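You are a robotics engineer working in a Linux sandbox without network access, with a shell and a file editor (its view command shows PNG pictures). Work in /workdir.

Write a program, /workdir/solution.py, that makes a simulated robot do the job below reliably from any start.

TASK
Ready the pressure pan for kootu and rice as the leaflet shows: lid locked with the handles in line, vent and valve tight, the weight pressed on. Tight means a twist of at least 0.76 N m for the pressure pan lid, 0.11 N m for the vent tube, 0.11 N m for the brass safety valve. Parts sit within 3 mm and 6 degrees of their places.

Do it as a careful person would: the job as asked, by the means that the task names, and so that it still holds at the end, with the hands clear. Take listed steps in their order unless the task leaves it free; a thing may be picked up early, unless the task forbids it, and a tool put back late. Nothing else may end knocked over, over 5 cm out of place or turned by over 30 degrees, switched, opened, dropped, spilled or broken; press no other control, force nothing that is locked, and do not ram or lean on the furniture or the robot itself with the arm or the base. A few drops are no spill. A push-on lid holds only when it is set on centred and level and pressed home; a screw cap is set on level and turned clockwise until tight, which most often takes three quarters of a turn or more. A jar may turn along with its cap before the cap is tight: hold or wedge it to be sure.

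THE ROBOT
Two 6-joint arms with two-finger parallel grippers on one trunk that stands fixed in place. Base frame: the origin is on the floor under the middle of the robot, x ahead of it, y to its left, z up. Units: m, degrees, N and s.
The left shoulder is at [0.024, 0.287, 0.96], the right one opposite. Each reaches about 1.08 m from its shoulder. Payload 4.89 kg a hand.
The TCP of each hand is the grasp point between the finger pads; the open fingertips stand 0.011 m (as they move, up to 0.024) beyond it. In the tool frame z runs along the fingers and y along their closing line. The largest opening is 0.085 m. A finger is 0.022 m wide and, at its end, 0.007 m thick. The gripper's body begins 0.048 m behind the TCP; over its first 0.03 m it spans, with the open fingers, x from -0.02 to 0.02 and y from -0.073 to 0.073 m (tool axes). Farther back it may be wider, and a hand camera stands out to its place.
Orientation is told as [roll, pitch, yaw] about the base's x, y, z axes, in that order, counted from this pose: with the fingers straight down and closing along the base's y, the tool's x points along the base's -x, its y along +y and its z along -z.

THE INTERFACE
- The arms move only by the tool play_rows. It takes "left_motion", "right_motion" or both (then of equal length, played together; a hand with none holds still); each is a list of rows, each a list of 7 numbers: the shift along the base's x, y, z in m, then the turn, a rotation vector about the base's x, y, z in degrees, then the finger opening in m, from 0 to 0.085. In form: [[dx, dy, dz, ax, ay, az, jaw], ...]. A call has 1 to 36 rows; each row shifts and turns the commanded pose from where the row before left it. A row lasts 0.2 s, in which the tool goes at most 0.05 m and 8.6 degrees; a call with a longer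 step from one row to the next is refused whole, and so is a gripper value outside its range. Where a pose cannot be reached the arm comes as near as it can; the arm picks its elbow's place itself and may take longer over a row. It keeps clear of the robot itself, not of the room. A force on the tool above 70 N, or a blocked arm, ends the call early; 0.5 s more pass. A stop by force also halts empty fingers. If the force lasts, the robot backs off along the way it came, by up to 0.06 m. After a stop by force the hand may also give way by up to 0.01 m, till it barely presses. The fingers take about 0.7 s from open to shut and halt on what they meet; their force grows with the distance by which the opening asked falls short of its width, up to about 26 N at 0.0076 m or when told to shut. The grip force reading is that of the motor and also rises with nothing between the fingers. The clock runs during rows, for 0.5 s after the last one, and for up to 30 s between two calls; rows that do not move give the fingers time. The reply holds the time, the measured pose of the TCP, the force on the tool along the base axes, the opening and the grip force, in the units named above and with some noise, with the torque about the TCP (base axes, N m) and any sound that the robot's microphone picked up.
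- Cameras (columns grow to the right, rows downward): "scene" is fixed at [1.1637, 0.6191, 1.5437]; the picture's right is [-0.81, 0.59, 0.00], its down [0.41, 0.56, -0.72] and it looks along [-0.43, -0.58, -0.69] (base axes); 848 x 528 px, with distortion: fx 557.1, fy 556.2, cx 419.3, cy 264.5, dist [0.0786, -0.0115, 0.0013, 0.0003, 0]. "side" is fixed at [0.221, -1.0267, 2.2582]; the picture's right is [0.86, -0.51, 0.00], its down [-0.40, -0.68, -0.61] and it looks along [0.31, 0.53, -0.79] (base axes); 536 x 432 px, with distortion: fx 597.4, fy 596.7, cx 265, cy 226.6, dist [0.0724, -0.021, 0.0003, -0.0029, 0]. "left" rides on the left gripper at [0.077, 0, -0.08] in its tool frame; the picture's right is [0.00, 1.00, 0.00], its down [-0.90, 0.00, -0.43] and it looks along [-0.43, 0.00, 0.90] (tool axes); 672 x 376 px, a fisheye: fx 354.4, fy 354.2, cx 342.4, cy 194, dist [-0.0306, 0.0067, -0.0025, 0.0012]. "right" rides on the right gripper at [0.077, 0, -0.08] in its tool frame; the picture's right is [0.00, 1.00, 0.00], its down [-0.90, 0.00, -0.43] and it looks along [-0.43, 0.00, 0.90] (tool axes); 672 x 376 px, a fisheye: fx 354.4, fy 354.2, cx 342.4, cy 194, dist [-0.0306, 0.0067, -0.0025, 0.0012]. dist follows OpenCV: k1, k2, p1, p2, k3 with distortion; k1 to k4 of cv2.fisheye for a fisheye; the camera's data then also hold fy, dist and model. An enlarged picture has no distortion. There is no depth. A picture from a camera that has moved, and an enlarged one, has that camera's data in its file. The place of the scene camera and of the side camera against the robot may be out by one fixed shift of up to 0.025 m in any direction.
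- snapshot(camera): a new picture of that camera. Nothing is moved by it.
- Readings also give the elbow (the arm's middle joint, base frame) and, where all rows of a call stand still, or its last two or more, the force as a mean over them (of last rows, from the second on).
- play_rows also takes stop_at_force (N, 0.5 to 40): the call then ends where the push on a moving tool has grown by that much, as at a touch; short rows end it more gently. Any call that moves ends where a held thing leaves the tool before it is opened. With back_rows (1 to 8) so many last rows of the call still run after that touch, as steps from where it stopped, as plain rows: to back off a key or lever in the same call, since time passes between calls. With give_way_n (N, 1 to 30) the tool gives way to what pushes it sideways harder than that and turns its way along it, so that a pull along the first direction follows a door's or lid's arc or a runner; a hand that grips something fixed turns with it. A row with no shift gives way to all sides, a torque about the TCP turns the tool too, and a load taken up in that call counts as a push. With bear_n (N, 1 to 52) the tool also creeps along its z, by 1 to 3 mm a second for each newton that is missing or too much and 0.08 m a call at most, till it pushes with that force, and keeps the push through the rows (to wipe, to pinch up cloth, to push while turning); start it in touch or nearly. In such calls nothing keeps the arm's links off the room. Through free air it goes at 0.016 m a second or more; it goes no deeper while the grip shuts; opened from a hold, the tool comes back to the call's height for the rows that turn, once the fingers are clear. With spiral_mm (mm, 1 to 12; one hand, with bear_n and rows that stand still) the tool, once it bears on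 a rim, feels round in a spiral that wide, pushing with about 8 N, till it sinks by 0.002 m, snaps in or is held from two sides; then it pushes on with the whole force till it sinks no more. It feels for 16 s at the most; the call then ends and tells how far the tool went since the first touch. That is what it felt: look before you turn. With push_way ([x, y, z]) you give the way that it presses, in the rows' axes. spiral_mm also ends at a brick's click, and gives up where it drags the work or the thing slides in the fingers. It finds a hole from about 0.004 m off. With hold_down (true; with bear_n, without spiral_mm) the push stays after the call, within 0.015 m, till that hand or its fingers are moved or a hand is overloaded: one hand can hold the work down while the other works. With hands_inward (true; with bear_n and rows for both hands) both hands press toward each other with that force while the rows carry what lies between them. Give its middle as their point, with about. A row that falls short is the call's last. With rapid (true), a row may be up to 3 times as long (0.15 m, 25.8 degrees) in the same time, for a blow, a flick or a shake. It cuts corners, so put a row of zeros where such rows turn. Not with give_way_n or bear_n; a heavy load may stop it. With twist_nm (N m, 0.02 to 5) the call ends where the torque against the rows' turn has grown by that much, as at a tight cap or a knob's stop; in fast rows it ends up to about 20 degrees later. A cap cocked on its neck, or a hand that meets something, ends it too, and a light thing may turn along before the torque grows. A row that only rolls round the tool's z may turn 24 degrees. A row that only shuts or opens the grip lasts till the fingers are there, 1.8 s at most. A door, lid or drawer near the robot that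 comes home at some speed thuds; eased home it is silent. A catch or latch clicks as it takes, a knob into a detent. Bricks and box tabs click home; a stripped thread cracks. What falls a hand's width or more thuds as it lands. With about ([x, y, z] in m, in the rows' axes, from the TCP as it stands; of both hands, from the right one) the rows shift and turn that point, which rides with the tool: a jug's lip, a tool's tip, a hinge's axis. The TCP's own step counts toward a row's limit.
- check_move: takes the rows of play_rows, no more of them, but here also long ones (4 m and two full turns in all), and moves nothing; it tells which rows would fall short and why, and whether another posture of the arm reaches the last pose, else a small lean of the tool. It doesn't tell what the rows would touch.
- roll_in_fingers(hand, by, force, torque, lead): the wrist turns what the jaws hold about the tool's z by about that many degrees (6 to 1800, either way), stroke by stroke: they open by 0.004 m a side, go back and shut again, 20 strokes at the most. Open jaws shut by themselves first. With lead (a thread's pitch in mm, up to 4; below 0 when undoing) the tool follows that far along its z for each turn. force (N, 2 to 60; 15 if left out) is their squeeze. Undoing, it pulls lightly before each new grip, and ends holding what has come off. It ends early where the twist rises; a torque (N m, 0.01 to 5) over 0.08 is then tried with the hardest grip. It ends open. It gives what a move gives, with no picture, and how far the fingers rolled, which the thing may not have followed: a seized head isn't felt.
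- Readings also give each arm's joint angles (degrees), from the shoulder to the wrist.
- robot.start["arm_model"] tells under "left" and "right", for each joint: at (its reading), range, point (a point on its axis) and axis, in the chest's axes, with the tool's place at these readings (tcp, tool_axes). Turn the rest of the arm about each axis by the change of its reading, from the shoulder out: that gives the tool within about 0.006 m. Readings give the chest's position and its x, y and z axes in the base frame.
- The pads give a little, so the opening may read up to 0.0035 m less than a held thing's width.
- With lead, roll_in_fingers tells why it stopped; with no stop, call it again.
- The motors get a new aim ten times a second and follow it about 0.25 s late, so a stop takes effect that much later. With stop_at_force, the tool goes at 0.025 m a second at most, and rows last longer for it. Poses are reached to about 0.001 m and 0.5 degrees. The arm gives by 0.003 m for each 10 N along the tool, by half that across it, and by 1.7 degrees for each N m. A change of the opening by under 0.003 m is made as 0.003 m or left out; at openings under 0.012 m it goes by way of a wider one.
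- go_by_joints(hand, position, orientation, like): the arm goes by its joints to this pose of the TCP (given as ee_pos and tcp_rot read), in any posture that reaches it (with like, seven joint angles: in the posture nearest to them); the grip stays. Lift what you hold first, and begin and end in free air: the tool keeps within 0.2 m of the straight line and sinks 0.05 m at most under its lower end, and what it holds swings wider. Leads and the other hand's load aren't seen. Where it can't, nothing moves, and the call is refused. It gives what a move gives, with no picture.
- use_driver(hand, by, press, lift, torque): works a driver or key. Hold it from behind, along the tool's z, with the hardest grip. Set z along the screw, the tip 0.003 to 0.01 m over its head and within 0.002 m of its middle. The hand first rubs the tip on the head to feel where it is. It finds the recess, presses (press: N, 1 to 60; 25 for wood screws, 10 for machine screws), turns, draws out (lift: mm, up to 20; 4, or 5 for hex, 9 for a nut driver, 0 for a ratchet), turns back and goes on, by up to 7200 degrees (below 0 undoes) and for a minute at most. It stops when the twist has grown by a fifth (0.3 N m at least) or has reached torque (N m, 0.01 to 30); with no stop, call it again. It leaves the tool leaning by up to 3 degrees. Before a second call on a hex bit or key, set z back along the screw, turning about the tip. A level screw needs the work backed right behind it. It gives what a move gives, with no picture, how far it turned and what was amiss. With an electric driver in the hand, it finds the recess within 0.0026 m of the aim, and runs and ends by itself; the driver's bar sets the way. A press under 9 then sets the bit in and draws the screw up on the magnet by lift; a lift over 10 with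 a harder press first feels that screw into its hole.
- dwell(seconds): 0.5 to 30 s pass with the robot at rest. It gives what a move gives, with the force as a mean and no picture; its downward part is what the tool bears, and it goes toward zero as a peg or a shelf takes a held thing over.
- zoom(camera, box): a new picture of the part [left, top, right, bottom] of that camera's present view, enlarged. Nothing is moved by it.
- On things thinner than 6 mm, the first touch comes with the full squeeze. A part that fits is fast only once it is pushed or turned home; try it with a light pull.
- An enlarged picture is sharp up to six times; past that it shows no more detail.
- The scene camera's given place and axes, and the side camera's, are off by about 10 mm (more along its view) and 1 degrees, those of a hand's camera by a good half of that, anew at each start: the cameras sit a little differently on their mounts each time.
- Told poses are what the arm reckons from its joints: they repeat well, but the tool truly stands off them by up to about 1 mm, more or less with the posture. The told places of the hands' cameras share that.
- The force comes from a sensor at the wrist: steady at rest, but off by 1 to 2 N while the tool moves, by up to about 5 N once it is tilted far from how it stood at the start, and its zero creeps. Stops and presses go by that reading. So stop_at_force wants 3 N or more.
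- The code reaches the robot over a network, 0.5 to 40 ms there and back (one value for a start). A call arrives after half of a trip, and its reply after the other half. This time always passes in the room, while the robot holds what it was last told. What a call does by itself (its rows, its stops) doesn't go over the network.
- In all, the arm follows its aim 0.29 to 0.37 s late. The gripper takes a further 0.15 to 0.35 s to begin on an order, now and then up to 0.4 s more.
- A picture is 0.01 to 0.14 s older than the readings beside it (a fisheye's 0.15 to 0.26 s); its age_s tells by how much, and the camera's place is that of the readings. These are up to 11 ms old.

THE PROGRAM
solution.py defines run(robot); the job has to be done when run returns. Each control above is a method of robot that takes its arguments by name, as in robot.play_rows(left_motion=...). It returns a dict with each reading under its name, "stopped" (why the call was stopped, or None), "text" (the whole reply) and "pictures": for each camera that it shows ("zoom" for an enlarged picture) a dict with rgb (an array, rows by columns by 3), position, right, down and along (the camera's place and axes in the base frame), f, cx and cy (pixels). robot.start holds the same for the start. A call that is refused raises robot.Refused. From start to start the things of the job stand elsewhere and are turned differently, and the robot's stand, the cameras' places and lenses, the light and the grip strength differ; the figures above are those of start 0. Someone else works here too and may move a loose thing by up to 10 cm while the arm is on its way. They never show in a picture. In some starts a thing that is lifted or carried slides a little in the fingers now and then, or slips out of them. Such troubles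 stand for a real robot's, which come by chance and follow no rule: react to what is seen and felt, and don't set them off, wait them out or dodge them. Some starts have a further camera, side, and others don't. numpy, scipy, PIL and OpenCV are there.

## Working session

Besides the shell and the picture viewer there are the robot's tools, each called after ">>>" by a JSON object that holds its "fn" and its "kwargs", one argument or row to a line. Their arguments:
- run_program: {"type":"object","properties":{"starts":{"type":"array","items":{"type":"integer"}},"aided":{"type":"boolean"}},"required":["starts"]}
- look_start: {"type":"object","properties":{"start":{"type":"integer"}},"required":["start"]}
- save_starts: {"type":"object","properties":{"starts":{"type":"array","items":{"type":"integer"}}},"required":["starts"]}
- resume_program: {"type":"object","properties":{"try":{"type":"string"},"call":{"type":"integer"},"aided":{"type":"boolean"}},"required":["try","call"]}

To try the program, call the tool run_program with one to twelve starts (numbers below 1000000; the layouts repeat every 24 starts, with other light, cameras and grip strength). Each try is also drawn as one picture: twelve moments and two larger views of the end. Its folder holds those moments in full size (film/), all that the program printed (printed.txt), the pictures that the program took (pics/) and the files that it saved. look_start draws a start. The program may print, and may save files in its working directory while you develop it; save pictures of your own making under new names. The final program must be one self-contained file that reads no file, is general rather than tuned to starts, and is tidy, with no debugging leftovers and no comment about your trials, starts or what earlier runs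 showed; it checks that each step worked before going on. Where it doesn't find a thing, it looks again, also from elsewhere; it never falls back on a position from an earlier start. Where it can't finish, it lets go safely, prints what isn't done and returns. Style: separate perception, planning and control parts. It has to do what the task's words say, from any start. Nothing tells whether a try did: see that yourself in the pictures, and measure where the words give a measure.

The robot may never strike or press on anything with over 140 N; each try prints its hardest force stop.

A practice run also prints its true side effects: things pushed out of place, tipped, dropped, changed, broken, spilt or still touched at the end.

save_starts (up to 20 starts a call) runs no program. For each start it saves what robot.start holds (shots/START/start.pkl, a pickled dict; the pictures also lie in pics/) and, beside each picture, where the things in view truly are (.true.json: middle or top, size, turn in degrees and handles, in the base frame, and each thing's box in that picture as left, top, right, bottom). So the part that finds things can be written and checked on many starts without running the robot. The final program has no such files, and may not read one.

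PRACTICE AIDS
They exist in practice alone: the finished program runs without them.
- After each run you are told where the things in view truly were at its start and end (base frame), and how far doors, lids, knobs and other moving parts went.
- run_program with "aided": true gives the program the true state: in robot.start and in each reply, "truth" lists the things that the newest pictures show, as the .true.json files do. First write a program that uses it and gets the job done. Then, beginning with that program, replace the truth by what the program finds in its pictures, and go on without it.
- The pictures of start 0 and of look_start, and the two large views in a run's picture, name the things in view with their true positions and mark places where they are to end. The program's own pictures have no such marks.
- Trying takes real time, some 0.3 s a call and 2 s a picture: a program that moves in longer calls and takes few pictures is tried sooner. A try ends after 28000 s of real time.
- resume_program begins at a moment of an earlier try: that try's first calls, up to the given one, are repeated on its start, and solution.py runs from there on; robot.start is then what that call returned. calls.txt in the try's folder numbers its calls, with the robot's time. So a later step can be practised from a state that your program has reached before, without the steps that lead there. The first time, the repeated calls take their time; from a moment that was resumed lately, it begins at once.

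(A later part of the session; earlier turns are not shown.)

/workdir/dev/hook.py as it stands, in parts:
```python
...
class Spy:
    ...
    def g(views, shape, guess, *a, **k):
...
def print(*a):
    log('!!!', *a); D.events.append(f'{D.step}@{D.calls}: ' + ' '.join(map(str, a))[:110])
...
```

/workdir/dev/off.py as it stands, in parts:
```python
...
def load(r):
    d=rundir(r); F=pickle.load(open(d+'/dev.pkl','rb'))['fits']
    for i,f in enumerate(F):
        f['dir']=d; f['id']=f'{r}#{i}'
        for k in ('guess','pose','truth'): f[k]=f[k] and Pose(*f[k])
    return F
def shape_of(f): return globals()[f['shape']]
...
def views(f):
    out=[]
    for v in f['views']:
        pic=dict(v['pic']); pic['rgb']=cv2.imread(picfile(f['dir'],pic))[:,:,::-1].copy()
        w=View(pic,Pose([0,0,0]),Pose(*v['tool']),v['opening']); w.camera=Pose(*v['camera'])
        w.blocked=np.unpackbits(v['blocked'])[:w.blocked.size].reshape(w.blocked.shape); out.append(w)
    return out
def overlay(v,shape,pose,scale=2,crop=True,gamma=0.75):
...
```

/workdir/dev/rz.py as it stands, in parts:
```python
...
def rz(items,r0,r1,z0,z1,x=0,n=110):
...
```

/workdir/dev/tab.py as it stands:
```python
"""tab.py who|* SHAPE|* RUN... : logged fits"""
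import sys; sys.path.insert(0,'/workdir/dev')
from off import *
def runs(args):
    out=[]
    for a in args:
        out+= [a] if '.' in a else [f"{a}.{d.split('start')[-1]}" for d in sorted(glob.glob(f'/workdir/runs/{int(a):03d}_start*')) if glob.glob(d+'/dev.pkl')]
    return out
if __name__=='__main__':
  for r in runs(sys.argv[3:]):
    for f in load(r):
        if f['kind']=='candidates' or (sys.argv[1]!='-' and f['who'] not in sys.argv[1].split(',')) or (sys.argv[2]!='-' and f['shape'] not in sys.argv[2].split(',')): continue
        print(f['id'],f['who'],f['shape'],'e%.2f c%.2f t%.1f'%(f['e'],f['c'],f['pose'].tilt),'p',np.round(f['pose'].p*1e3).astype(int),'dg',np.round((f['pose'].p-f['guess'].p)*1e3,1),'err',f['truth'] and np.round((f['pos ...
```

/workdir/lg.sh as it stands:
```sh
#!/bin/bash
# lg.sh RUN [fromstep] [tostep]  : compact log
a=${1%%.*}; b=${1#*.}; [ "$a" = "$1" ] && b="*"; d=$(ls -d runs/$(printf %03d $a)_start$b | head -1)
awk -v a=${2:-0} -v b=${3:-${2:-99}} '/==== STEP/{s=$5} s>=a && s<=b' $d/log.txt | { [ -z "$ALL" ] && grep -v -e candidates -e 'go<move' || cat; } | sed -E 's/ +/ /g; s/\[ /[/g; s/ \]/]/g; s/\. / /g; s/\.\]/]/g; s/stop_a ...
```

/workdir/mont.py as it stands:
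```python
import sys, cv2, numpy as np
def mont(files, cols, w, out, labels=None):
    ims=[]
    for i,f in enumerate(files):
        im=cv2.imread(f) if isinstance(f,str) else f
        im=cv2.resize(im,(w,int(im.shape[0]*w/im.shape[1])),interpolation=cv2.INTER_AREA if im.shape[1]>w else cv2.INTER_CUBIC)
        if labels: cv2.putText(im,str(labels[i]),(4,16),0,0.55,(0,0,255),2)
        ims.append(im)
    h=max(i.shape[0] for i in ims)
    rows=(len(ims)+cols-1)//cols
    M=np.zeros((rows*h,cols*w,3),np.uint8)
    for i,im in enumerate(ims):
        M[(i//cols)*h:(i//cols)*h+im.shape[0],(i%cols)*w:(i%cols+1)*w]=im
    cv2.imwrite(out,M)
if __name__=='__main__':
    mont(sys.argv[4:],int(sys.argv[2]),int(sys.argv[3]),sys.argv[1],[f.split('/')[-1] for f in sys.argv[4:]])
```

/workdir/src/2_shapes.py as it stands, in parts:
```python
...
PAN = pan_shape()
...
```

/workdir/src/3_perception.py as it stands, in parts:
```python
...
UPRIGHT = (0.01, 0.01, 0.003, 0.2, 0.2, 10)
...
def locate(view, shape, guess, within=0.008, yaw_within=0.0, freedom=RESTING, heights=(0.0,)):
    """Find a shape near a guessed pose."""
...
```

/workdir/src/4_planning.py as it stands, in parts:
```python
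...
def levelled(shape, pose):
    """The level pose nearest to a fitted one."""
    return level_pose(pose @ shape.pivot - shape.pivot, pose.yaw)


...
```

```bash
cd /workdir && python3 dev/tab.py see_load,find,look_into_pan COVER 17 | grep -v "e0\.[012]" | awk '!s[substr($1,1,index($1,"#")) $2]++' | cut -c1-120;  cat > tmp/v.py <<'E'
import sys; sys.path.insert(0,'/workdir/dev')
from tab import *
ims=[]
for r,i in (('17.8',49),('17.8',52),('17.1',49),('17.8',55)):
    f=load(r)[i]; v=views(f)[0]; ims.append(overlay(v,shape_of(f),f['pose']))
mont(ims,2,900,'/workdir/tmp/a.png',['']*4)
E
python3 tmp/v.py
```

```text
17.1#53 find COVER e0.90 c0.92 t0.0 p [ 933 -479  744] dg [ 3.7 -6.3  0. ] err [ 1.6 -0.1  0. ]
17.1#56 see_load COVER e0.80 c0.79 t0.1 p [776 -25 871] dg [-0.2  0.3  1.1] err [1.  0.4 0.8]
17.1#59 look_into_pan COVER e0.77 c0.92 t0.0 p [775 -26 834] dg [-2.1 -0.4  4.2] err [-0.2  0.4 -0.3]
17.10#44 find COVER e0.76 c0.92 t0.1 p [ 838 -526  744] dg [-1.2 -3.6 -0.2] err [ 0.6  0.2 -0.2]
17.10#47 see_load COVER e0.67 c0.91 t0.1 p [740 -80 871] dg [0.4 0.5 0.3] err [ 0.2  0.6 -0.3]
17.10#50 look_into_pan COVER e0.99 c0.92 t0.0 p [740 -81 829] dg [-0.9  0.  -1.2] err [-0.   0.2 -1.2]
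17.11#58 find COVER e0.90 c0.92 t0.0 p [ 914 -478  744] dg [1.9 1.9 0.2] err [ 1.4 -0.6  0.2]
17.11#61 see_load COVER e0.72 c0.91 t0.3 p [766 -37 871] dg [-0.4 -0.4  0.4] err [ 0.5 -0.3  1.5]
17.11#64 look_into_pan COVER e0.99 c0.92 t0.0 p [767 -37 829] dg [-0.   0.6 -1.1] err [ 1.5 -0.4 -1.1]
17.13#63 find COVER e0.87 c0.92 t0.1 p [ 939 -410  744] dg [-1.  -7.3 -0.4] err [ 0.5 -0.4 -0.4]
17.13#66 see_load COVER e0.73 c0.91 t0.4 p [801  23 871] dg [-0.2 -0.2  0.2] err [0.2 0.1 0.7]
17.13#69 look_into_pan COVER e0.99 c0.92 t0.0 p [800  25 829] dg [-0.6  0.6 -1.4] err [ 0.   0.5 -1.4]
17.14#50 find COVER e0.85 c0.92 t0.1 p [ 875 -324  744] dg [4.4 3.8 0.2] err [1.1 0.4 0.2]
17.14#53 see_load COVER e0.76 c0.91 t0.0 p [797  84 871] dg [-0.4  0.1  0.4] err [0.6 0.8 0.6]
17.14#56 look_into_pan COVER e0.99 c0.92 t0.0 p [796  83 829] dg [ 0.4  0.4 -0.8] err [-0.6  0.5 -0.8]
17.15#47 find COVER e0.87 c0.92 t0.1 p [ 828 -466  743] dg [ 2.2  0.2 -0.5] err [ 0.2  0.5 -0.5]
17.15#50 see_load COVER e0.70 c0.88 t0.2 p [765 -42 871] dg [-0.2 -0.1  0.7] err [-0.6 -0.1 -0.1]
17.15#53 look_into_pan COVER e0.99 c0.92 t0.0 p [766 -42 828] dg [ 0.5 -0.3 -1.6] err [-0.2 -0.5 -1.6]
17.6#44 find COVER e0.86 c0.92 t0.1 p [ 874 -386  743] dg [-3.7 -2.2 -1.2] err [-0.   0.1 -1.2]
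17.6#47 see_load COVER e0.77 c0.91 t0.4 p [812  46 870] dg [-0.4 -0.2  0.5] err [ 0.1 -0.3 -0.1]
17.6#50 look_into_pan COVER e0.99 c0.92 t0.0 p [813  45 827] dg [ 0.1 -0.6 -2.8] err [-0.3 -1.  -2.8]
17.7#61 find COVER e0.86 c0.92 t0.1 p [ 887 -469  744] dg [ 0.   0.4 -0.3] err [ 0.4  0.6 -0.3]
17.7#64 see_load COVER e0.73 c0.91 t0.3 p [767 -31 870] dg [-0.1 -0.4 -0. ] err [-0.6 -0.4 -0.2]
17.7#67 look_into_pan COVER e0.99 c0.92 t0.0 p [767 -32 829] dg [-0.7 -0.  -1.2] err [-0.9  0.1 -1.2]
17.8#49 find COVER e0.73 c0.92 t0.1 p [ 936 -435  743] dg [ 3.   1.6 -0.8] err [ 2.6  0.1 -0.8]
17.8#52 see_load COVER e0.76 c0.89 t0.4 p [798  15 872] dg [-1.5 -0.3  1.8] err [ 1.4 -0.   1.2]
17.8#55 look_into_pan COVER e0.77 c0.92 t0.0 p [798  14 835] dg [-1.2  0.2  4.6] err [-1.2  0.2  0.1]
17.9#47 find COVER e0.88 c0.92 t0.1 p [ 869 -316  743] dg [ 6.5 -0.9 -1.1] err [-0.5  0.2 -1.1]
17.9#50 see_load COVER e0.81 c0.91 t0.3 p [794  86 870] dg [-0.2 -0.2  0.5] err [-0.5  0.3 -0.7]
17.9#53 look_into_pan COVER e0.99 c0.92 t0.0 p [795  87 828] dg [-0.3  1.1 -2.1] err [-0.5  0.2 -2.1]
```

View /workdir/tmp/a.png

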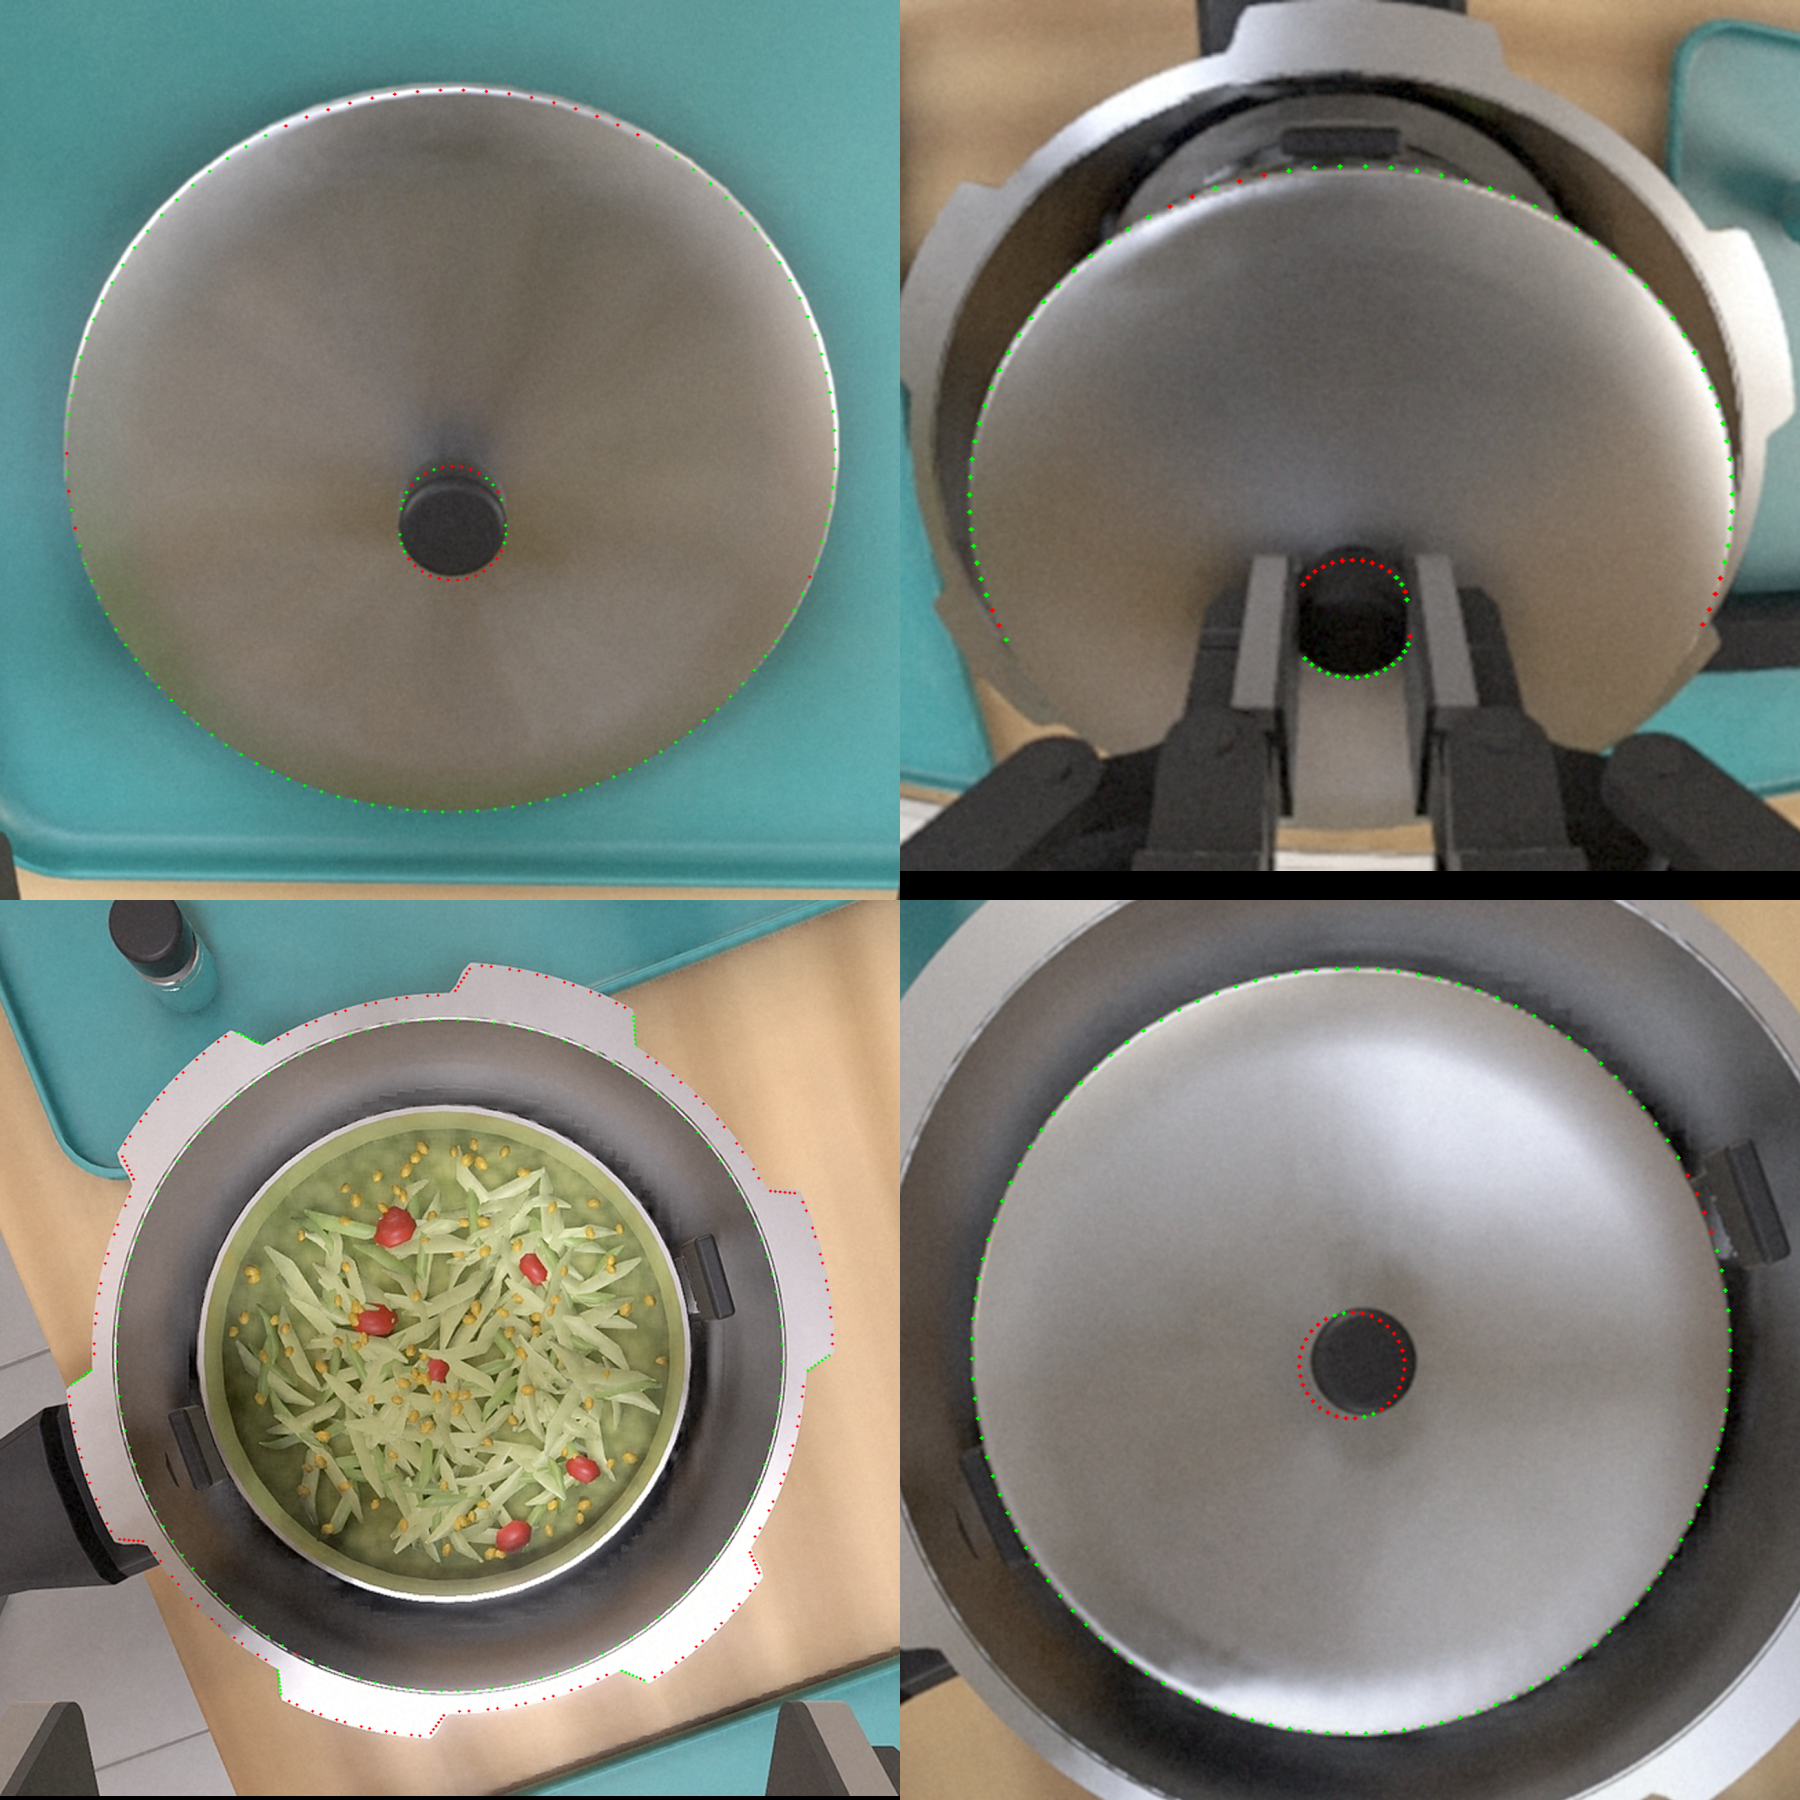

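```bash
cd /workdir && cat > tmp/v.py <<'E'
import sys; sys.path.insert(0,'/workdir/dev')
from tab import *
from rz import rz
np.set_printoptions(precision=1)
cov=[];pans=[]
for r in runs(['17']):
  F=load(r); out=[]; seen={}
  for i,f in enumerate(F):
    if f['who']=='look_into_pan' and f['shape']!='PAN' and seen.get(f['shape'],0)<2:
        seen[f['shape']]=seen.get(f['shape'],0)+1
        p=F[i+1]; v=views(p)[0]; g=locate(v,PAN,p['guess'],.004,2,UPRIGHT,(0,.003)); P=levelled(PAN,g.pose)
        rel=(f['pose'].p-P.p)*1e3; tr=(f['truth'].p-p['truth'].p)*1e3
        out.append('%s %.1f,%.1f,%.1f(%.0f,%.0f) '%(f['shape'][:3],*rel[:2],rel[2]-tr[2],*tr[:2])); pans.append((v,g.pose))
    if f['shape']=='COVER' and f['kind']!='candidates' and f['e']>.6 and f['who'] in('find','pick','see_load') and f['pose'].tilt<1: cov.append((views(f)[-1],f['pose']))
  print(r,'pan z%.1f e%.2f'%((g.pose.p[2]-.74)*1e3,g.edges),*out)
ims=rz(cov,.063,.071,0,.010,n=60)+rz(cov,.005,.012,.005,.025,n=100)
mont(ims,4,400,'/workdir/tmp/a.png',['']*4)
E
python3 tmp/v.py; grep -h CAL runs/017*/log.txt | cut -c1-120
```

```text
17.1 pan z2.5 e0.70 TRI 0.7,1.7,-0.9(0,1)  RIC -0.5,3.4,-1.1(-1,3)  RIC -0.4,1.0,2.0(-1,1)  CAB -0.7,2.8,-1.8(-1,2)  COV -3.4,2.8,-2.7(-3,2) 
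17.10 pan z1.5 e0.67 TRI 0.1,0.4,-0.4(-1,0)  RIC 0.2,-1.5,-1.3(-1,-2)  CAB 0.6,-0.6,-1.5(0,-1)  COV -0.4,-0.5,-2.6(-1,-1) 
17.11 pan z1.8 e0.67 TRI 0.3,-0.1,-0.5(-1,-1)  RIC -1.2,-2.6,-1.0(-2,-3)  RIC 1.1,-0.8,2.6(-1,-1)  CAB 1.1,-0.4,-1.5(0,-1)  COV 0.3,-0.1,-2.9(-1,-1) 
17.13 pan z0.8 e0.68 TRI 1.0,-0.2,-0.4(1,-1)  RIC 2.3,1.4,-1.5(2,1)  RIC 0.9,1.4,3.5(0,0)  CAB 1.3,1.6,-1.1(1,1)  COV 0.7,1.7,-2.3(0,1) 
17.14 pan z1.8 e0.67 TRI -0.6,-0.7,-0.6(-1,-2)  RIC 1.0,-2.1,-1.2(0,-4)  RIC -0.6,0.6,-1.5(-2,-1)  CAB -1.4,1.7,-1.3(-2,0)  COV -1.6,2.1,-2.6(-2,1) 
17.15 pan z1.3 e0.68 TRI 0.7,0.3,-0.5(0,0)  RIC 0.2,-0.7,-1.2(-1,-1)  CAB 0.9,-0.7,-1.6(0,-1)  COV 0.9,-0.6,-2.9(0,0) 
17.6 pan z0.1 e0.66 TRI 0.1,-0.2,-0.6(0,-0)  RIC -0.2,-1.7,-1.1(-1,-1)  CAB -1.0,-0.8,-1.5(-2,-1)  COV -0.8,-1.4,-2.9(-2,-1) 
17.7 pan z1.0 e0.73 TRI 0.3,-0.5,-0.1(0,0)  RIC -1.6,-1.4,-0.9(-2,-1)  RIC 0.0,-0.0,-1.1(-1,0)  CAB -0.6,0.1,-1.7(-1,0)  COV -1.4,-0.2,-2.3(-2,0) 
17.8 pan z2.0 e0.66 TRI 0.4,1.4,-0.6(-1,2)  RIC -0.5,0.0,-1.4(-1,1)  CAB -1.6,0.5,-1.7(-3,1)  COV -3.8,0.9,-2.2(-3,1)  COV -5.7,0.9,-2.0(-5,1) 
17.9 pan z0.4 e0.66 TRI -1.1,-1.1,-0.5(-1,-2)  RIC -2.4,-1.9,-1.1(-3,-2)  RIC -0.2,0.1,3.7(-1,-1)  CAB -0.7,-0.1,-1.5(-1,-1)  COV -1.4,0.3,-2.5(-2,0) 
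 near (67.00,8.17 0.82) (66.83,6.00 0.81) (66.67,3.17 0.81) (65.33,9.33 0.54) (70.83,1.50 0.22)
 far  (67.17,6.00 0.74) (70.33,10.00 0.21) (70.50,7.83 0.21)
 near (7.40,6.40 0.45) (8.20,24.00 0.39) (9.00,22.40 0.34) (9.00,19.40 0.31) (8.80,18.40 0.31)
 far  (8.60,21.00 0.74)
[17 41s]    CAL [  5.6  -4.1 -17.8] [-0.46, 0.02, -0.09] [ 767.1 -282.3  744.7] misfit 0.26
[17 41s]    CAL [-1.8 -1.5 -5.4] [0.09, -0.2, -0.26] [ 663.6 -337.   743.9] misfit 0.21
[125 283s]    CAL [ 2.  -2.4  1. ] [-0.38, 0.03, 0.32] [636.8 355.4 753. ] misfit 0.21
[17 42s]    CAL [-2.2 -2.7 12.1] [-0.52, -0.07, -0.04] [ 753.  -278.   744.6] misfit 0.20
[147 342s]    CAL [5.8 3.9 8. ] [-0.18, 0.34, 0.91] [728.2 398.  753.4] misfit 0.27
[17 42s]    CAL [-3.  -1.5  4.2] [0.24, -0.51, 0.48] [ 770.1 -216.4  743.9] misfit 0.24
[159 357s]    CAL [-5.2  2.4  1.9] [0.26, 0.31, 0.54] [730.6 469.3 752.6] misfit 0.20
[17 40s]    CAL [1.1 1.7 1.6] [0.01, 0.17, -0.17] [ 719.1 -119.6  744.7] misfit 0.19
[139 305s]    CAL [ 1.2 -4.6  9.6] [0.07, -0.14, -0.48] [693.8 577.8 753.1] misfit 0.19
[17 42s]    CAL [-0.4 -4.1 14. ] [-0.4, -0.26, 0.61] [ 660.5 -271.8  743.8] misfit 0.21
[129 280s]    CAL [ 3.4 -2.   1.5] [0.44, -0.09, -0.2] [641.2 411.1 752.8] misfit 0.17
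[17 40s]    CAL [-0.7 -2.6 -5.4] [0.16, -0.2, 0.12] [ 717.1 -182.4  743. ] misfit 0.26
[125 273s]    CAL [0.4 0.3 2.9] [-0.68, -0.54, 0.09] [686.9 504.9 753.1] misfit 0.19
[21 58s]    CAL [-2.6 -4.3  8. ] [-0.16, 0.2, 0.56] [ 714.6 -312.4  744. ] misfit 0.24
[151 351s]    CAL [1.1 3.1 1.8] [-0.43, 0.17, -0.2] [693.5 414.4 753.1] misfit 0.10
[17 42s]    CAL [-0.5 -1.  -8.9] [-0.33, 0.1, 0.16] [ 774.9 -233.1  744.8] misfit 0.53
[325 668s]    CAL [ 0.2 -1.5 -7.4] [-0.13, 0.47, -0.54] [739.2 448.3 753.5] misfit 0.16
[17 39s]    CAL [-2.1  4.5 -3. ] [-0.18, 0.01, 0.08] [ 712.  -112.4  743.1] misfit 0.25
[135 301s]    CAL [-0.8  1.2 -5.3] [-0.04, 0.03, 0.26] [686.9 554.8 753.8] misfit 0.24
```

```bash
cd /workdir && ./lg.sh 17.6 8 8 | cut -c1-250 | head -22; ./lg.sh 17.10 8 8 | cut -c1-250 | head -32; ./lg.sh 17.7 0 0 | cut -c1-200 | head -20
```

```text
[131 287s] ==== STEP 8 the lid set on
[133 292s] #72 locate PAN 044_zoom [814.4 46.7 740.5] y-178.0 t0.0 e0.83 c0.86 dg [1.2 0.3 0.5] err [-0.1 0.4 0.5] 0.0 0.8s
[135 296s] #73 locate LID 045_zoom [846.9 429.6 744] y-90.2 t0.2 e0.58 c0.91 dg [5.8 -2.9 -0] err [-0.1 -0.9 -0] -0.2 0.7s
[137 299s] #74 refine LID 046_left [847.6 429.7 743.1] y-90.6 t0.4 e0.67 c0.95 dg [0.8 0.1 -0.9] err [0.6 -0.8 -0.9] -0.6 0.1s
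[137 299s] #75 refine LID 046_left [847.8 429.7 743] y-90.7 t0.5 e0.70 c0.95 dg [0.1 0 -0] err [0.8 -0.8 -1] -0.7 0.0s
[138 301s] L lower_to<take {sf: 4.0} [848.3 456 800.9] [0 0 0] w75.2 F [-0.5 0.4 1.3] 
[139 303s] L shut<take [848 455.6 802] [-0.1 -0.1 0] w58.4 F [-0.5 0.1 2.6] => LID[847 429.5 744] y-90 t0
[140 304s] L go<rise [848.7 455.9 826.3] [-0.1 0 0] w47.9 F [-0.2 0.4 0.5] {stopped: stopped in row 5 (left hand): the held thing left the tool; the commanded pose is now the measured one} => LID[847 433.5 744] y-90 t0
[140 304s] !!! Trouble: the lid slipped out of the fingers.
[141 306s] L open<recover [848.7 455.9 826.3] [-0.1 0 0] w56.7 F [-0.3 0.6 0.8] 
[142 308s] L go<rise [848.4 455.7 865.7] [-0.1 0 0] w56.7 F [-0.4 0.5 0.3] 
[144 312s] #76 locate PAN 047_zoom [814.5 46.7 740.6] y-178.0 t0.1 e0.84 c0.86 dg [0.1 -0.1 0.6] err [-0.1 0.3 0.6] -0.0 0.5s
[148 321s] #79 locate LID 049_zoom [848.2 432.7 743.3] y-90.5 t0.1 e0.64 c0.92 dg [1.6 1.5 -0.7] err [1.2 -0.8 -0.7] -0.5 1.0s
[150 324s] #80 refine LID 050_left [848.2 432.7 742.9] y-90.6 t0.2 e0.65 c0.95 dg [0 0 -0.4] err [1.2 -0.8 -1.1] -0.6 0.1s
[150 324s] #81 refine LID 050_left [847.9 432.9 742.9] y-90.5 t0.3 e0.67 c0.95 dg [-0.3 0.2 -0] err [0.9 -0.6 -1.1] -0.5 0.0s
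[151 326s] L lower_to<take {sf: 4.0} [849.2 458.8 800.7] [0.4 0.2 -0.5] w75.2 F [0.1 0 0.9] => CABBAGE[813 46 791] y-91 t0
[152 328s] L shut<take [849.2 458.2 801.8] [0.3 0.1 -0.5] w58.4 F [-0.4 0.1 2.5] => LID[847 432.5 744] y-90 t0
[153 330s] L go<rise [848.8 458.6 825] [0.4 0.2 -0.5] w58.4 F [-0.4 0.5 -3.5] => LID[847 433.5 766] y-90 t0
[155 335s] #82 held_pose LID 051_left [815.6 47.8 864.9] y-148.6 t1.5 e0.56 c0.73 dg [0.5 1.4 -2.9] err [-0.1 0.6 2.9] -0.6 1.1s
[156 337s] L go<set_down [837.2 59.2 926.3] [-1.3 -0.2 -57.6] w58.8 F [-0.1 0 -3.3] => LID[815.1 47.1 864] y-147 t1
[157 339s] L lower_to<set_down {sf: 5.0} [836.2 59.1 915.4] [-1.3 -0.2 -57.6] w58.8 F [-0.6 0 -3.4] => LID[814.1 47.1 853] y-147 t1
[158 341s] L lower_to<set_down {sf: 4.0} [836.8 60 906.8] [-1.5 -0.2 -57.6] w58.4 F [-1.4 -0.1 -2.6] {stopped: touch} => LID[814.1 47.1 845] y-147 t0
[131 298s] ==== STEP 8 the lid set on
[133 302s] #72 locate PAN 044_zoom [740.4 -79.9 740.7] y177.6 t0.1 e0.89 c0.86 dg [0.6 0.3 0.7] err [-0.1 -0.6 0.7] -0.4 0.7s
[135 307s] #73 locate LID 045_zoom [796.4 280.7 743.8] y-90.1 t0.2 e0.64 c0.92 dg [1.1 2.9 -0.2] err [-0.6 0.2 -0.2] -0.1 0.5s
[137 310s] CABBAGE[741 -81 791] y-88 t0
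[137 310s] #74 refine LID 046_left [796.8 280.6 743.4] y-90.4 t0.5 e0.68 c0.95 dg [0.4 -0.2 -0.4] err [-0.2 0.1 -0.6] -0.4 0.2s
[137 310s] #75 refine LID 046_left [797.1 280.4 743.4] y-90.6 t0.6 e0.69 c0.95 dg [0.3 -0.1 0] err [0.1 -0.1 -0.6] -0.6 0.0s
[138 312s] L lower_to<take {sf: 4.0} [796.2 307 802.2] [0 0 -0.1] w75.3 F [-0.6 0.1 -1.1] => CABBAGE[741 -81 791] y-89 t0
[139 314s] L shut<take [796.2 306.9 802.1] [-0.1 -0.1 -0.2] w58.5 F [-0.5 0 0.9] 
[140 316s] L go<rise [796.6 306.6 826.3] [0 0.1 -0.1] w58.5 F [0.3 0.9 -4.8] => LID[797 281.5 768] y-90 t0
[142 321s] #76 held_pose LID 047_left [741.5 -79 864.7] y-152.4 t1.7 e0.52 c0.59 dg [0.6 1.5 -2.5] err [-0.5 1.7 4.7] -0.4 2.7s
[143 324s] L go<set_down [763.4 -67.7 926.2] [-2.1 -0.3 -62.1] w58.9 F [-0.9 0.1 -4.4] => CABBAGE[741 -81 791] y-88 t0 LID[741 -80.7 864] y-152 t0
[144 325s] L lower_to<set_down {sf: 5.0} [763.4 -67.7 913.9] [-2.1 -0.3 -62.1] w58.9 F [-0.8 0 -5] => CABBAGE[741 -81 791] y-89 t0 LID[741 -80.7 851] y-152 t0
[145 327s] L lower_to<set_down {sf: 4.0} [763.5 -67.6 909.1] [-2.1 -0.3 -62.1] w58.9 F [-0.8 0.8 -4.9] {stopped: touch} => PAN[740.6 -80.3 740] y178 t0 RICE[741 -82 752] y-90 t0 COVER[740 -81 830] y-89 t0 LID[741 -80.7 847] y-152 t0
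[145 327s] !!! Trouble: the lid caught on its way down.
[146 329s] L go<rise [763.4 -68 939.2] [-2.1 -0.3 -62.1] w58.9 F [-0.4 -0.2 -4.1] => LID[741 -80.7 877] y-152 t0
[148 335s] L go<set_down [796.8 307.1 829] [-1.7 -0.4 -0.1] w58.9 F [-0.6 0.7 -4.3] => CABBAGE[741 -81 791] y-88 t0
[149 337s] L lower_to<set_down {sf: 5.0} [796.9 306.3 812.7] [-1.7 -0.4 -0.1] w58.9 F [-0.3 0 -3.8] => LID[798 280.5 749] y-90 t0
[150 339s] L lower_to<set_down {sf: 4.0} [797.1 307.6 806.1] [-2.1 -0.4 -0.1] w58.9 F [0.6 -0.7 -2.7] {stopped: touch} => LID[798 281.5 744] y-90 t0
[151 341s] L open<put_back [796.7 307.2 805.9] [-1.7 -0.6 -0.2] w74.9 F [0.2 -0.1 -1.2] 
[152 343s] L go<rise [796.7 307.3 834.2] [-1.7 -0.6 -0.2] w74.9 F [0.1 0.7 -0.7] 
[154 347s] #77 locate PAN 048_zoom [740.3 -80 740.7] y177.6 t0.1 e0.88 c0.86 dg [-0 -0.1 0.7] err [-0.3 0.3 0.7] -0.4 0.7s
[156 351s] #78 locate LID 049_zoom [797.2 281.1 743.9] y-89.8 t0.0 e0.62 c0.91 dg [0.3 0.3 0.5] err [-0.8 -0.4 -0.1] 0.2 0.6s
[158 354s] #79 refine LID 050_left [797.7 281.2 743.2] y-89.9 t0.3 e0.64 c0.95 dg [0.5 0.1 -0.7] err [-0.3 -0.3 -0.8] 0.1 0.1s
[158 354s] #80 refine LID 050_left [797.8 281.3 743.2] y-90.4 t0.5 e0.72 c0.95 dg [0.1 0.2 -0] err [-0.2 -0.2 -0.8] -0.4 0.0s
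[159 356s] L lower_to<take {sf: 4.0} [797.5 306.7 801.3] [-0.3 -0.2 -0.1] w74.9 F [0.5 0 0.2] 
[160 359s] L shut<take [797.4 306.8 801.3] [-0.3 -0.2 -0.2] w58.5 F [0.3 0.2 0.1] => COVER[740 -80 830] y-89 t0
[161 361s] L go<rise [797.6 306.4 826.2] [-0.1 -0.1 -0.1] w58.5 F [-0.3 -0.7 -4.8] => LID[798 280.5 768] y-90 t0
[163 366s] #81 held_pose LID 051_left [739.7 -79.3 867.5] y-152.1 t0.1 e0.59 c0.54 dg [-0.4 1.1 0.5] err [-0.2 0.4 0.5] -0.1 1.2s
[164 368s] L go<set_down [763.2 -68 924.7] [-0.6 -0.4 -62.7] w58.5 F [0.2 0.3 -4.9] => CABBAGE[741 -80 791] y-88 t0
[165 370s] L lower_to<set_down {sf: 5.0} [763.6 -69.5 912.1] [-0.6 -0.4 -62.7] w58.5 F [-0.6 0.4 -4.4] => LID[741 -80.7 854] y-152 t0
[166 372s] L lower_to<set_down {sf: 4.0} [763.2 -68.6 902.8] [-0.6 -0.4 -62.7] w58.5 F [-0.7 0.7 -4.2] {stopped: touch} => CABBAGE[741 -81 791] y-88 t0 LID[740 -79.7 845] y-152 t0
[167 375s] L swivel<put_lid {bear_n: 10} [765 -72.4 902.5] [-0.5 -0.3 -72.5] w58.5 F [1 1.1 6.2] => CABBAGE[741 -81 791] y-89 t0 COVER[740 -81 830] y-90 t0 LID[740.3 -80.1 845] y-162 t0
[0 0s] ==== STEP 0 the right hands camera checked
[5 16s] #10 locate TRIVET 002_zoom [701 -301.4 757.4] y-85.9 t0.4 e0.17 c0.31 dg [-9.3 -18.7 13.4] err [-14 10.6 13.4] 1.1 3.8s
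[9 32s] #15 locate TRIVET 004_zoom [716.1 -311.8 753.1] y-86.2 t0.4 e0.98 c0.89 dg [3.4 1 9.1] err [1.1 0.2 9.1] 0.8 3.2s
[11 38s] #16 locate TRIVET 005_zoom [714.4 -310.9 753] y-86.2 t0.4 e0.98 c0.86 dg [-1.7 0.9 -0] err [-0.6 1.1 9] 0.8 0.7s
[13 42s] #17 locate TRIVET 006_zoom [713.4 -312.5 753.1] y-86.2 t0.2 e0.97 c0.89 dg [-2.7 -0.7 0.1] err [-1.6 -0.5 9.1] 0.8 0.3s
[15 46s] #18 locate TRIVET 007_zoom [714.2 -311.1 754.1] y-86.1 t0.5 e0.98 c0.92 dg [-1.9 0.7 1] err [-0.8 0.9 10.1] 0.9 0.3s
[17 50s] #19 locate TRIVET 008_zoom [710.3 -311 751.8] y-86.4 t0.5 e0.93 c0.49 dg [-5.8 0.8 -1.2] err [-4.7 1 7.8] 0.6 0.4s
[19 54s] #20 locate TRIVET 009_zoom [714.3 -310.5 752.7] y-86.1 t0.4 e0.94 c0.89 dg [-1.8 1.4 -0.4] err [-0.7 1.5 8.7] 0.9 0.4s
[21 58s] #21 locate TRIVET 010_zoom [715.9 -312.1 753.1] y-86.2 t0.5 e0.97 c0.89 dg [-0.2 -0.3 0.1] err [0.9 -0.1 9.1] 0.8 0.4s
[21 58s] CAL [-2.6 -4.3 8] [-0.16, 0.2, 0.56] [714.6 -312.4 744] misfit 0.24
```

```bash
cd /workdir && ./lg.sh 17.7 12 12 | cut -c1-330 | head -42
```

```text
[235 591s] ==== STEP 12 the black washer on its stud
[237 594s] #114 locate VALVE_STUD 072_zoom [817.4 -33.4 880.4] y-179.8 t0.0 e0.78 c1.00 dg [-1.2 -0.8 -0.6] 0.2s
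[239 596s] #115 refine VALVE_STUD 073_zoom [817 -33.4 881.3] y-179.8 t0.1 e0.83 c1.00 dg [-0.4 -0 0.3] 0.1s
[239 596s] #116 refine VALVE_STUD 073_zoom [817.1 -33.5 882.1] y-179.8 t0.1 e0.66 c1.00 dg [-0.4 -0.1 -1.9] 0.0s
[239 596s] #117 refine VALVE_STUD 073_zoom [817.2 -33.5 886.8] y-179.8 t0.1 e0.31 c1.00 dg [-0.3 -0.1 -0.2] 0.0s
[241 600s] #118 locate BLACK_WASHER 074_zoom [687.4 274.3 753] y0.0 t0.0 e0.97 c0.95 dg [6.5 3.3 -0] err [0.4 -0.7 -0] 0.0 0.4s
[243 602s] #119 refine BLACK_WASHER 075_zoom [687.5 274.4 752.5] y0.0 t0.0 e0.94 c0.95 dg [0 0.1 -0.5] err [0.5 -0.6 -0.5] -0.0 0.2s
[243 602s] #120 refine BLACK_WASHER 075_zoom [687.3 274.5 752.8] y0.0 t0.0 e0.97 c0.95 dg [-0.2 0.2 0.3] err [0.3 -0.5 -0.2] 0.0 0.0s
[244 604s] L lower_to<take {sf: 4.0} [687.7 274.1 768.5] [-0.1 0 -0.1] w40.0 F [0.9 0.4 0.8] 
[245 606s] L shut<take [687.6 274.1 768.5] [-0.1 0 -0.1] w25.6 F [0.8 0.3 0.8] => BLACK_WASHER[687 274 753] y-93 t0
[246 607s] L go<rise [687.4 274.3 793.9] [-0.1 0 -0.1] w25.6 F [1.2 0.5 0.4] => BLACK_WASHER[687 274 778] y-93 t0
[248 613s] #121 held_pose BLACK_WASHER 076_zoom [817.1 -32.3 911.4] y55.0 t0.4 e0.77 c0.93 dg [0.2 0.5 0] err [0.1 0.7 -1.6] -0.0 0.2s
[249 615s] L go<slip_over [817.3 -34.5 912.2] [-0.3 -0.1 54.9] w24.0 F [1.5 0.2 0.2] => BLACK_WASHER[817 -34 897] y-59 t0
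[250 617s] L settle<slip_over [816.5 -33.4 912.3] [-0.3 -0.1 54.9] w24.0 F [1.3 -0.2 -0.2] => BLACK_WASHER[817 -33 898] y-59 t0
[251 618s] L settle<slip_over [816.4 -33.4 912.4] [-0.3 -0.1 54.9] w24.0 F [0.7 -0.3 0.9] 
[252 620s] L settle<slip_over [817.7 -34 912.5] [-0.3 -0.1 54.9] w24.0 F [0.6 0.7 0.2] => BLACK_WASHER[818 -34 898] y-59 t0
[253 622s] L settle<slip_over [816.2 -33.8 912.3] [-0.3 -0.1 54.9] w24.0 F [0.6 0.9 0] => BLACK_WASHER[816 -34 897] y-59 t0
[254 624s] L lower_to<slip_over {sf: 3} [816.5 -34 906.8] [-0.3 -0.1 54.9] w24.0 F [1.1 -0.1 1] {stopped: touch} => BLACK_WASHER[817 -34 892] y-59 t0 LID[766.5 -31.1 845] y179 t0
[255 628s] L slip_over<put_washer {bear_n: 5, spiral_mm: 2} [817.3 -33.5 906.6] [0 0 54.9] w24.0 F [1.8 0.8 5.5] {stopped: stopped in row 5 (left hand): it sank and bears again, or is held from two sides; the commanded pose is now the measured one, the left tool went since the first touch: [0.0008, 0.0003, 0.0]} => BLACK_WASHER[
[256 630s] L go<rise [817.5 -33.6 918.7] [0 0 54.9] w24.0 F [0.6 0.4 -0.2] => BLACK_WASHER[817 -33 904] y-59 t0
[258 632s] #122 held_pose BLACK_WASHER 077_zoom [817.1 -32.9 911.2] y55.0 t0.1 e0.89 c0.94 dg [0.1 0.2 0] err [0.1 0.1 -0.8] 0.0 0.3s
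[259 634s] L go<slip_over [817.1 -34.3 912.3] [0 0 54.9] w24.0 F [1.4 0.2 0.9] => BLACK_WASHER[817 -34 898] y-59 t0
[260 636s] L settle<slip_over [817 -34.3 912.2] [0 0 54.9] w24.0 F [1 0.5 1] => BLACK_WASHER[817 -34 897] y-59 t0
[261 638s] L lower_to<slip_over {sf: 3} [816.4 -34 906.8] [0 0 54.9] w24.0 F [0.8 0.2 1.4] {stopped: touch} => BLACK_WASHER[816 -34 892] y-59 t0
[262 643s] L slip_over<put_washer {bear_n: 5, spiral_mm: 3} [817.6 -33.3 906.7] [0.2 0.1 54.9] w24.0 F [0.9 0.8 5.4] {stopped: stopped in row 5 (left hand): it sank and bears again, or is held from two sides; the commanded pose is now the measured one, the left tool went since the first touch: [0.0012, 0.0003, 0.0]} => BLACK_WAS
[263 645s] L go<rise [817.5 -33.8 918.5] [0.2 0.1 54.9] w24.0 F [0.1 1.1 -0.3] => BLACK_WASHER[817 -33 904] y-59 t0 LID[766.5 -31.1 845] y179 t0
[265 647s] #123 held_pose BLACK_WASHER 078_zoom [816.9 -33.7 911.7] y55.0 t0.1 e0.77 c0.94 dg [0 -0.2 0] err [-0.1 0.3 -1.3] -0.0 0.2s
[266 649s] L go<slip_over [817.5 -33.6 911.9] [0 0.1 54.9] w24.0 F [0.8 1 1] => BLACK_WASHER[817 -33 897] y-59 t0
[267 651s] L settle<slip_over [816.5 -34.2 912] [0 0.1 54.9] w24.0 F [1.7 0.3 0.7] => BLACK_WASHER[816 -34 897] y-59 t0
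[268 652s] L settle<slip_over [816.6 -32.9 912] [0.1 0.1 54.9] w24.0 F [0.9 0.5 0.8] => BLACK_WASHER[817 -33 897] y-59 t0
[269 654s] L settle<slip_over [816.8 -33.9 912.1] [0 0.1 54.9] w24.0 F [-0.1 0.6 0.4] => BLACK_WASHER[817 -34 897] y-59 t0
[270 656s] L lower_to<slip_over {sf: 3} [816.5 -33.8 906.7] [0.1 0.1 54.9] w24.0 F [0.9 0.9 0.9] {stopped: touch} => BLACK_WASHER[816 -34 892] y-59 t0
[271 661s] L slip_over<put_washer {bear_n: 5, spiral_mm: 4} [817.4 -33.5 906.7] [0.2 0.1 54.8] w24.0 F [1 1.1 5.1] {stopped: stopped in row 5 (left hand): it sank and bears again, or is held from two sides; the commanded pose is now the measured one, the left tool went since the first touch: [0.001, 0.0004, 0.0]} => BLACK_WASHER
[272 663s] L go<rise [817.5 -33.3 918.5] [0.2 0.1 54.8] w24.0 F [0.8 0 0.1] => BLACK_WASHER[817 -33 904] y-59 t0
[272 663s] !!! Trouble: the black washer does not go on.
[273 664s] L go<rise [817.5 -33.4 948.2] [0.2 0.1 54.8] w24.0 F [0.6 -0 0.4] => BLACK_WASHER[817 -33 933] y-59 t0
[275 671s] L go<set_down [687 274.9 793.3] [0 0.1 -0.3] w24.0 F [0.8 0.1 0.5] => BLACK_WASHER[687 275 779] y-114 t0
[276 673s] L lower_to<set_down {sf: 5.0} [686.8 273.8 777.4] [0 0.1 -0.3] w24.0 F [0.9 0.2 0.5] => BLACK_WASHER[687 274 763] y-114 t0 VENT[766 -32 885] y-37 t0
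[277 676s] L lower_to<set_down {sf: 4.0} [687.1 275.1 768.3] [0 0.1 -0.3] w24.0 F [1.7 -0.3 2] {stopped: touch} => BLACK_WASHER[687 275 754] y-114 t0
[278 677s] L open<put_back [687 275.1 768.3] [0 0.1 -0.3] w39.6 F [1.6 -0.4 1.4] => BLACK_WASHER[687 275 753] y-113 t0
[279 679s] L go<rise [686.9 275 792.5] [0 0.1 -0.3] w39.6 F [0.7 0.5 -0.2] 
[281 682s] #124 locate VALVE_STUD 079_zoom [816.5 -33.5 881.4] y-179.8 t0.0 e0.87 c1.00 dg [-2.1 -1 0.4] 0.2s
```

```bash
cd /workdir && for s in 6 7 8 9 10 11 13 14 15; do for k in 10 12; do ./lg.sh 17.$s $k $k | grep -e "shut<take" -e "lower_to<slip" -e "slip_over<put" -e "open<leave" | tail -4 | sed -E 's/\{[^}]*touch[^}]*\}/TOUCH/; s/\{sf: 3\}//; s/^\[[0-9]+ [0-9]+s\] L //; s/ \[[-0-9. ]*\] w/ w/; s/(CABBAGE|COVER|RICE|LID|VENT|PAN|TRIVET)\[[^]]*\] y[-0-9]* t[0-9]//g; s/_WASHER//; s/\[[0-9.]+ [-0-9.]+ ([0-9.]+)\]/[\1]/g; s/F \[[^]]*\]//; s/<[a-z_]*//' | tr '\n' '|' | sed 's/  */ /g' | cut -c1-260; echo; done; done; python3 dev/off.py 3 600 17.7:120,121,122
```

```text
shut [770.5] w22.0 |lower_to [907.4] w22.0 => RED[890] y-80 t0|open [907.4] w31.5 => RED[883] y-80 t0|

shut [768.6] w25.5 => RED[883] y-81 t0|lower_to [905.9] w25.5 => BLACK[890] y-35 t0|open [905.9] w36.7 => BLACK[882] y-35 t0|

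shut [770.5] w21.6 |lower_to [907.7] w21.6 => RED[890] y-83 t0|open [906.9] w32.4 => RED[883] y-84 t0|

slip_over {bear_n: 5, spiral_mm: 4} [906.7] w24.0 TOUCH => BLACK[892] y-59 t0|shut [769.9] w24.0 |lower_to [906.7] w23.6 => BLACK[892] y-58 t1|open [905.9] w35.5 => BLACK[882] y-58 t0|

shut [771.8] w21.8 |lower_to [908.6] w21.8 => RED[890] y-78 t0|open [908.6] w31.6 => RED[883] y-77 t0|

shut [770.8] w25.7 => BLACK[753] y-89 t0|lower_to [906.6] w25.7 => BLACK[889] y-34 t0|open [906.7] w35.5 => BLACK[882] y-33 t0|

shut [770.8] w22.0 |lower_to [907.9] w22.0 => RED[890] y-80 t0|open [907.9] w32.0 => RED[883] y-80 t0|

shut [770.9] w26.0 => BLACK[753] y-90 t0|lower_to [907] w26.0 => BLACK[889] y-35 t0|open [907] w36.0 => BLACK[882] y-35 t0|

shut [769.7] w21.8 |lower_to [907.1] w21.8 => RED[890] y-80 t0|open [907.1] w32.4 => RED[883] y-80 t0|

shut [769.1] w25.7 |lower_to [905.9] w25.7 => BLACK[890] y-35 t0|open [906] w36.3 => BLACK[882] y-35 t0|

shut [769.7] w21.7 |lower_to [907.3] w21.7 => RED[891] y-33 t0|open [906.2] w32.5 => RED[883] y-32 t0|

shut [769.7] w25.6 => BLACK[753] y-87 t0|lower_to [906.4] w24.9 => BLACK[890] y-7 t0|open [905.5] w36.5 => BLACK[882] y-14 t0|

shut [770.1] w22.0 |lower_to [906.6] w22.0 => RED[890] y-79 t0|open [906.6] w31.6 => RED[883] y-79 t0|

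shut [769.2] w25.6 => RED[883] y-80 t0|lower_to [904.9] w25.6 => BLACK[889] y-34 t0|open [904.1] w36.4 => BLACK[882] y-34 t0|

shut [769] w21.1 => RED[753] y-92 t0|lower_to [907.5] w21.1 => RED[892] y23 t0|open [906.7] w32.0 => RED[883] y31 t0|

shut [769.5] w25.7 |lower_to [909] w25.7 TOUCH => BLACK[892] y-38 t0|slip_over {bear_n: 5, spiral_mm: 2} [906.3] w25.7 TOUCH => RED[883] y30 t0 BLACK_WASHER[890] y-38 t1 |open [906.3] w36.3 => BLACK[882] y-39 t0|

shut [770] w21.6 => |lower_to [907.3] w21.6 => RED[890] y11 t0|open [906.4] w31.6 => RED[883] y12 t0|

shut [770.3] w25.6 |lower_to [906.3] w25.6 => BLACK[889] y-34 t0|open [906.3] w35.6 => BLACK[882] y-33 t0|
```

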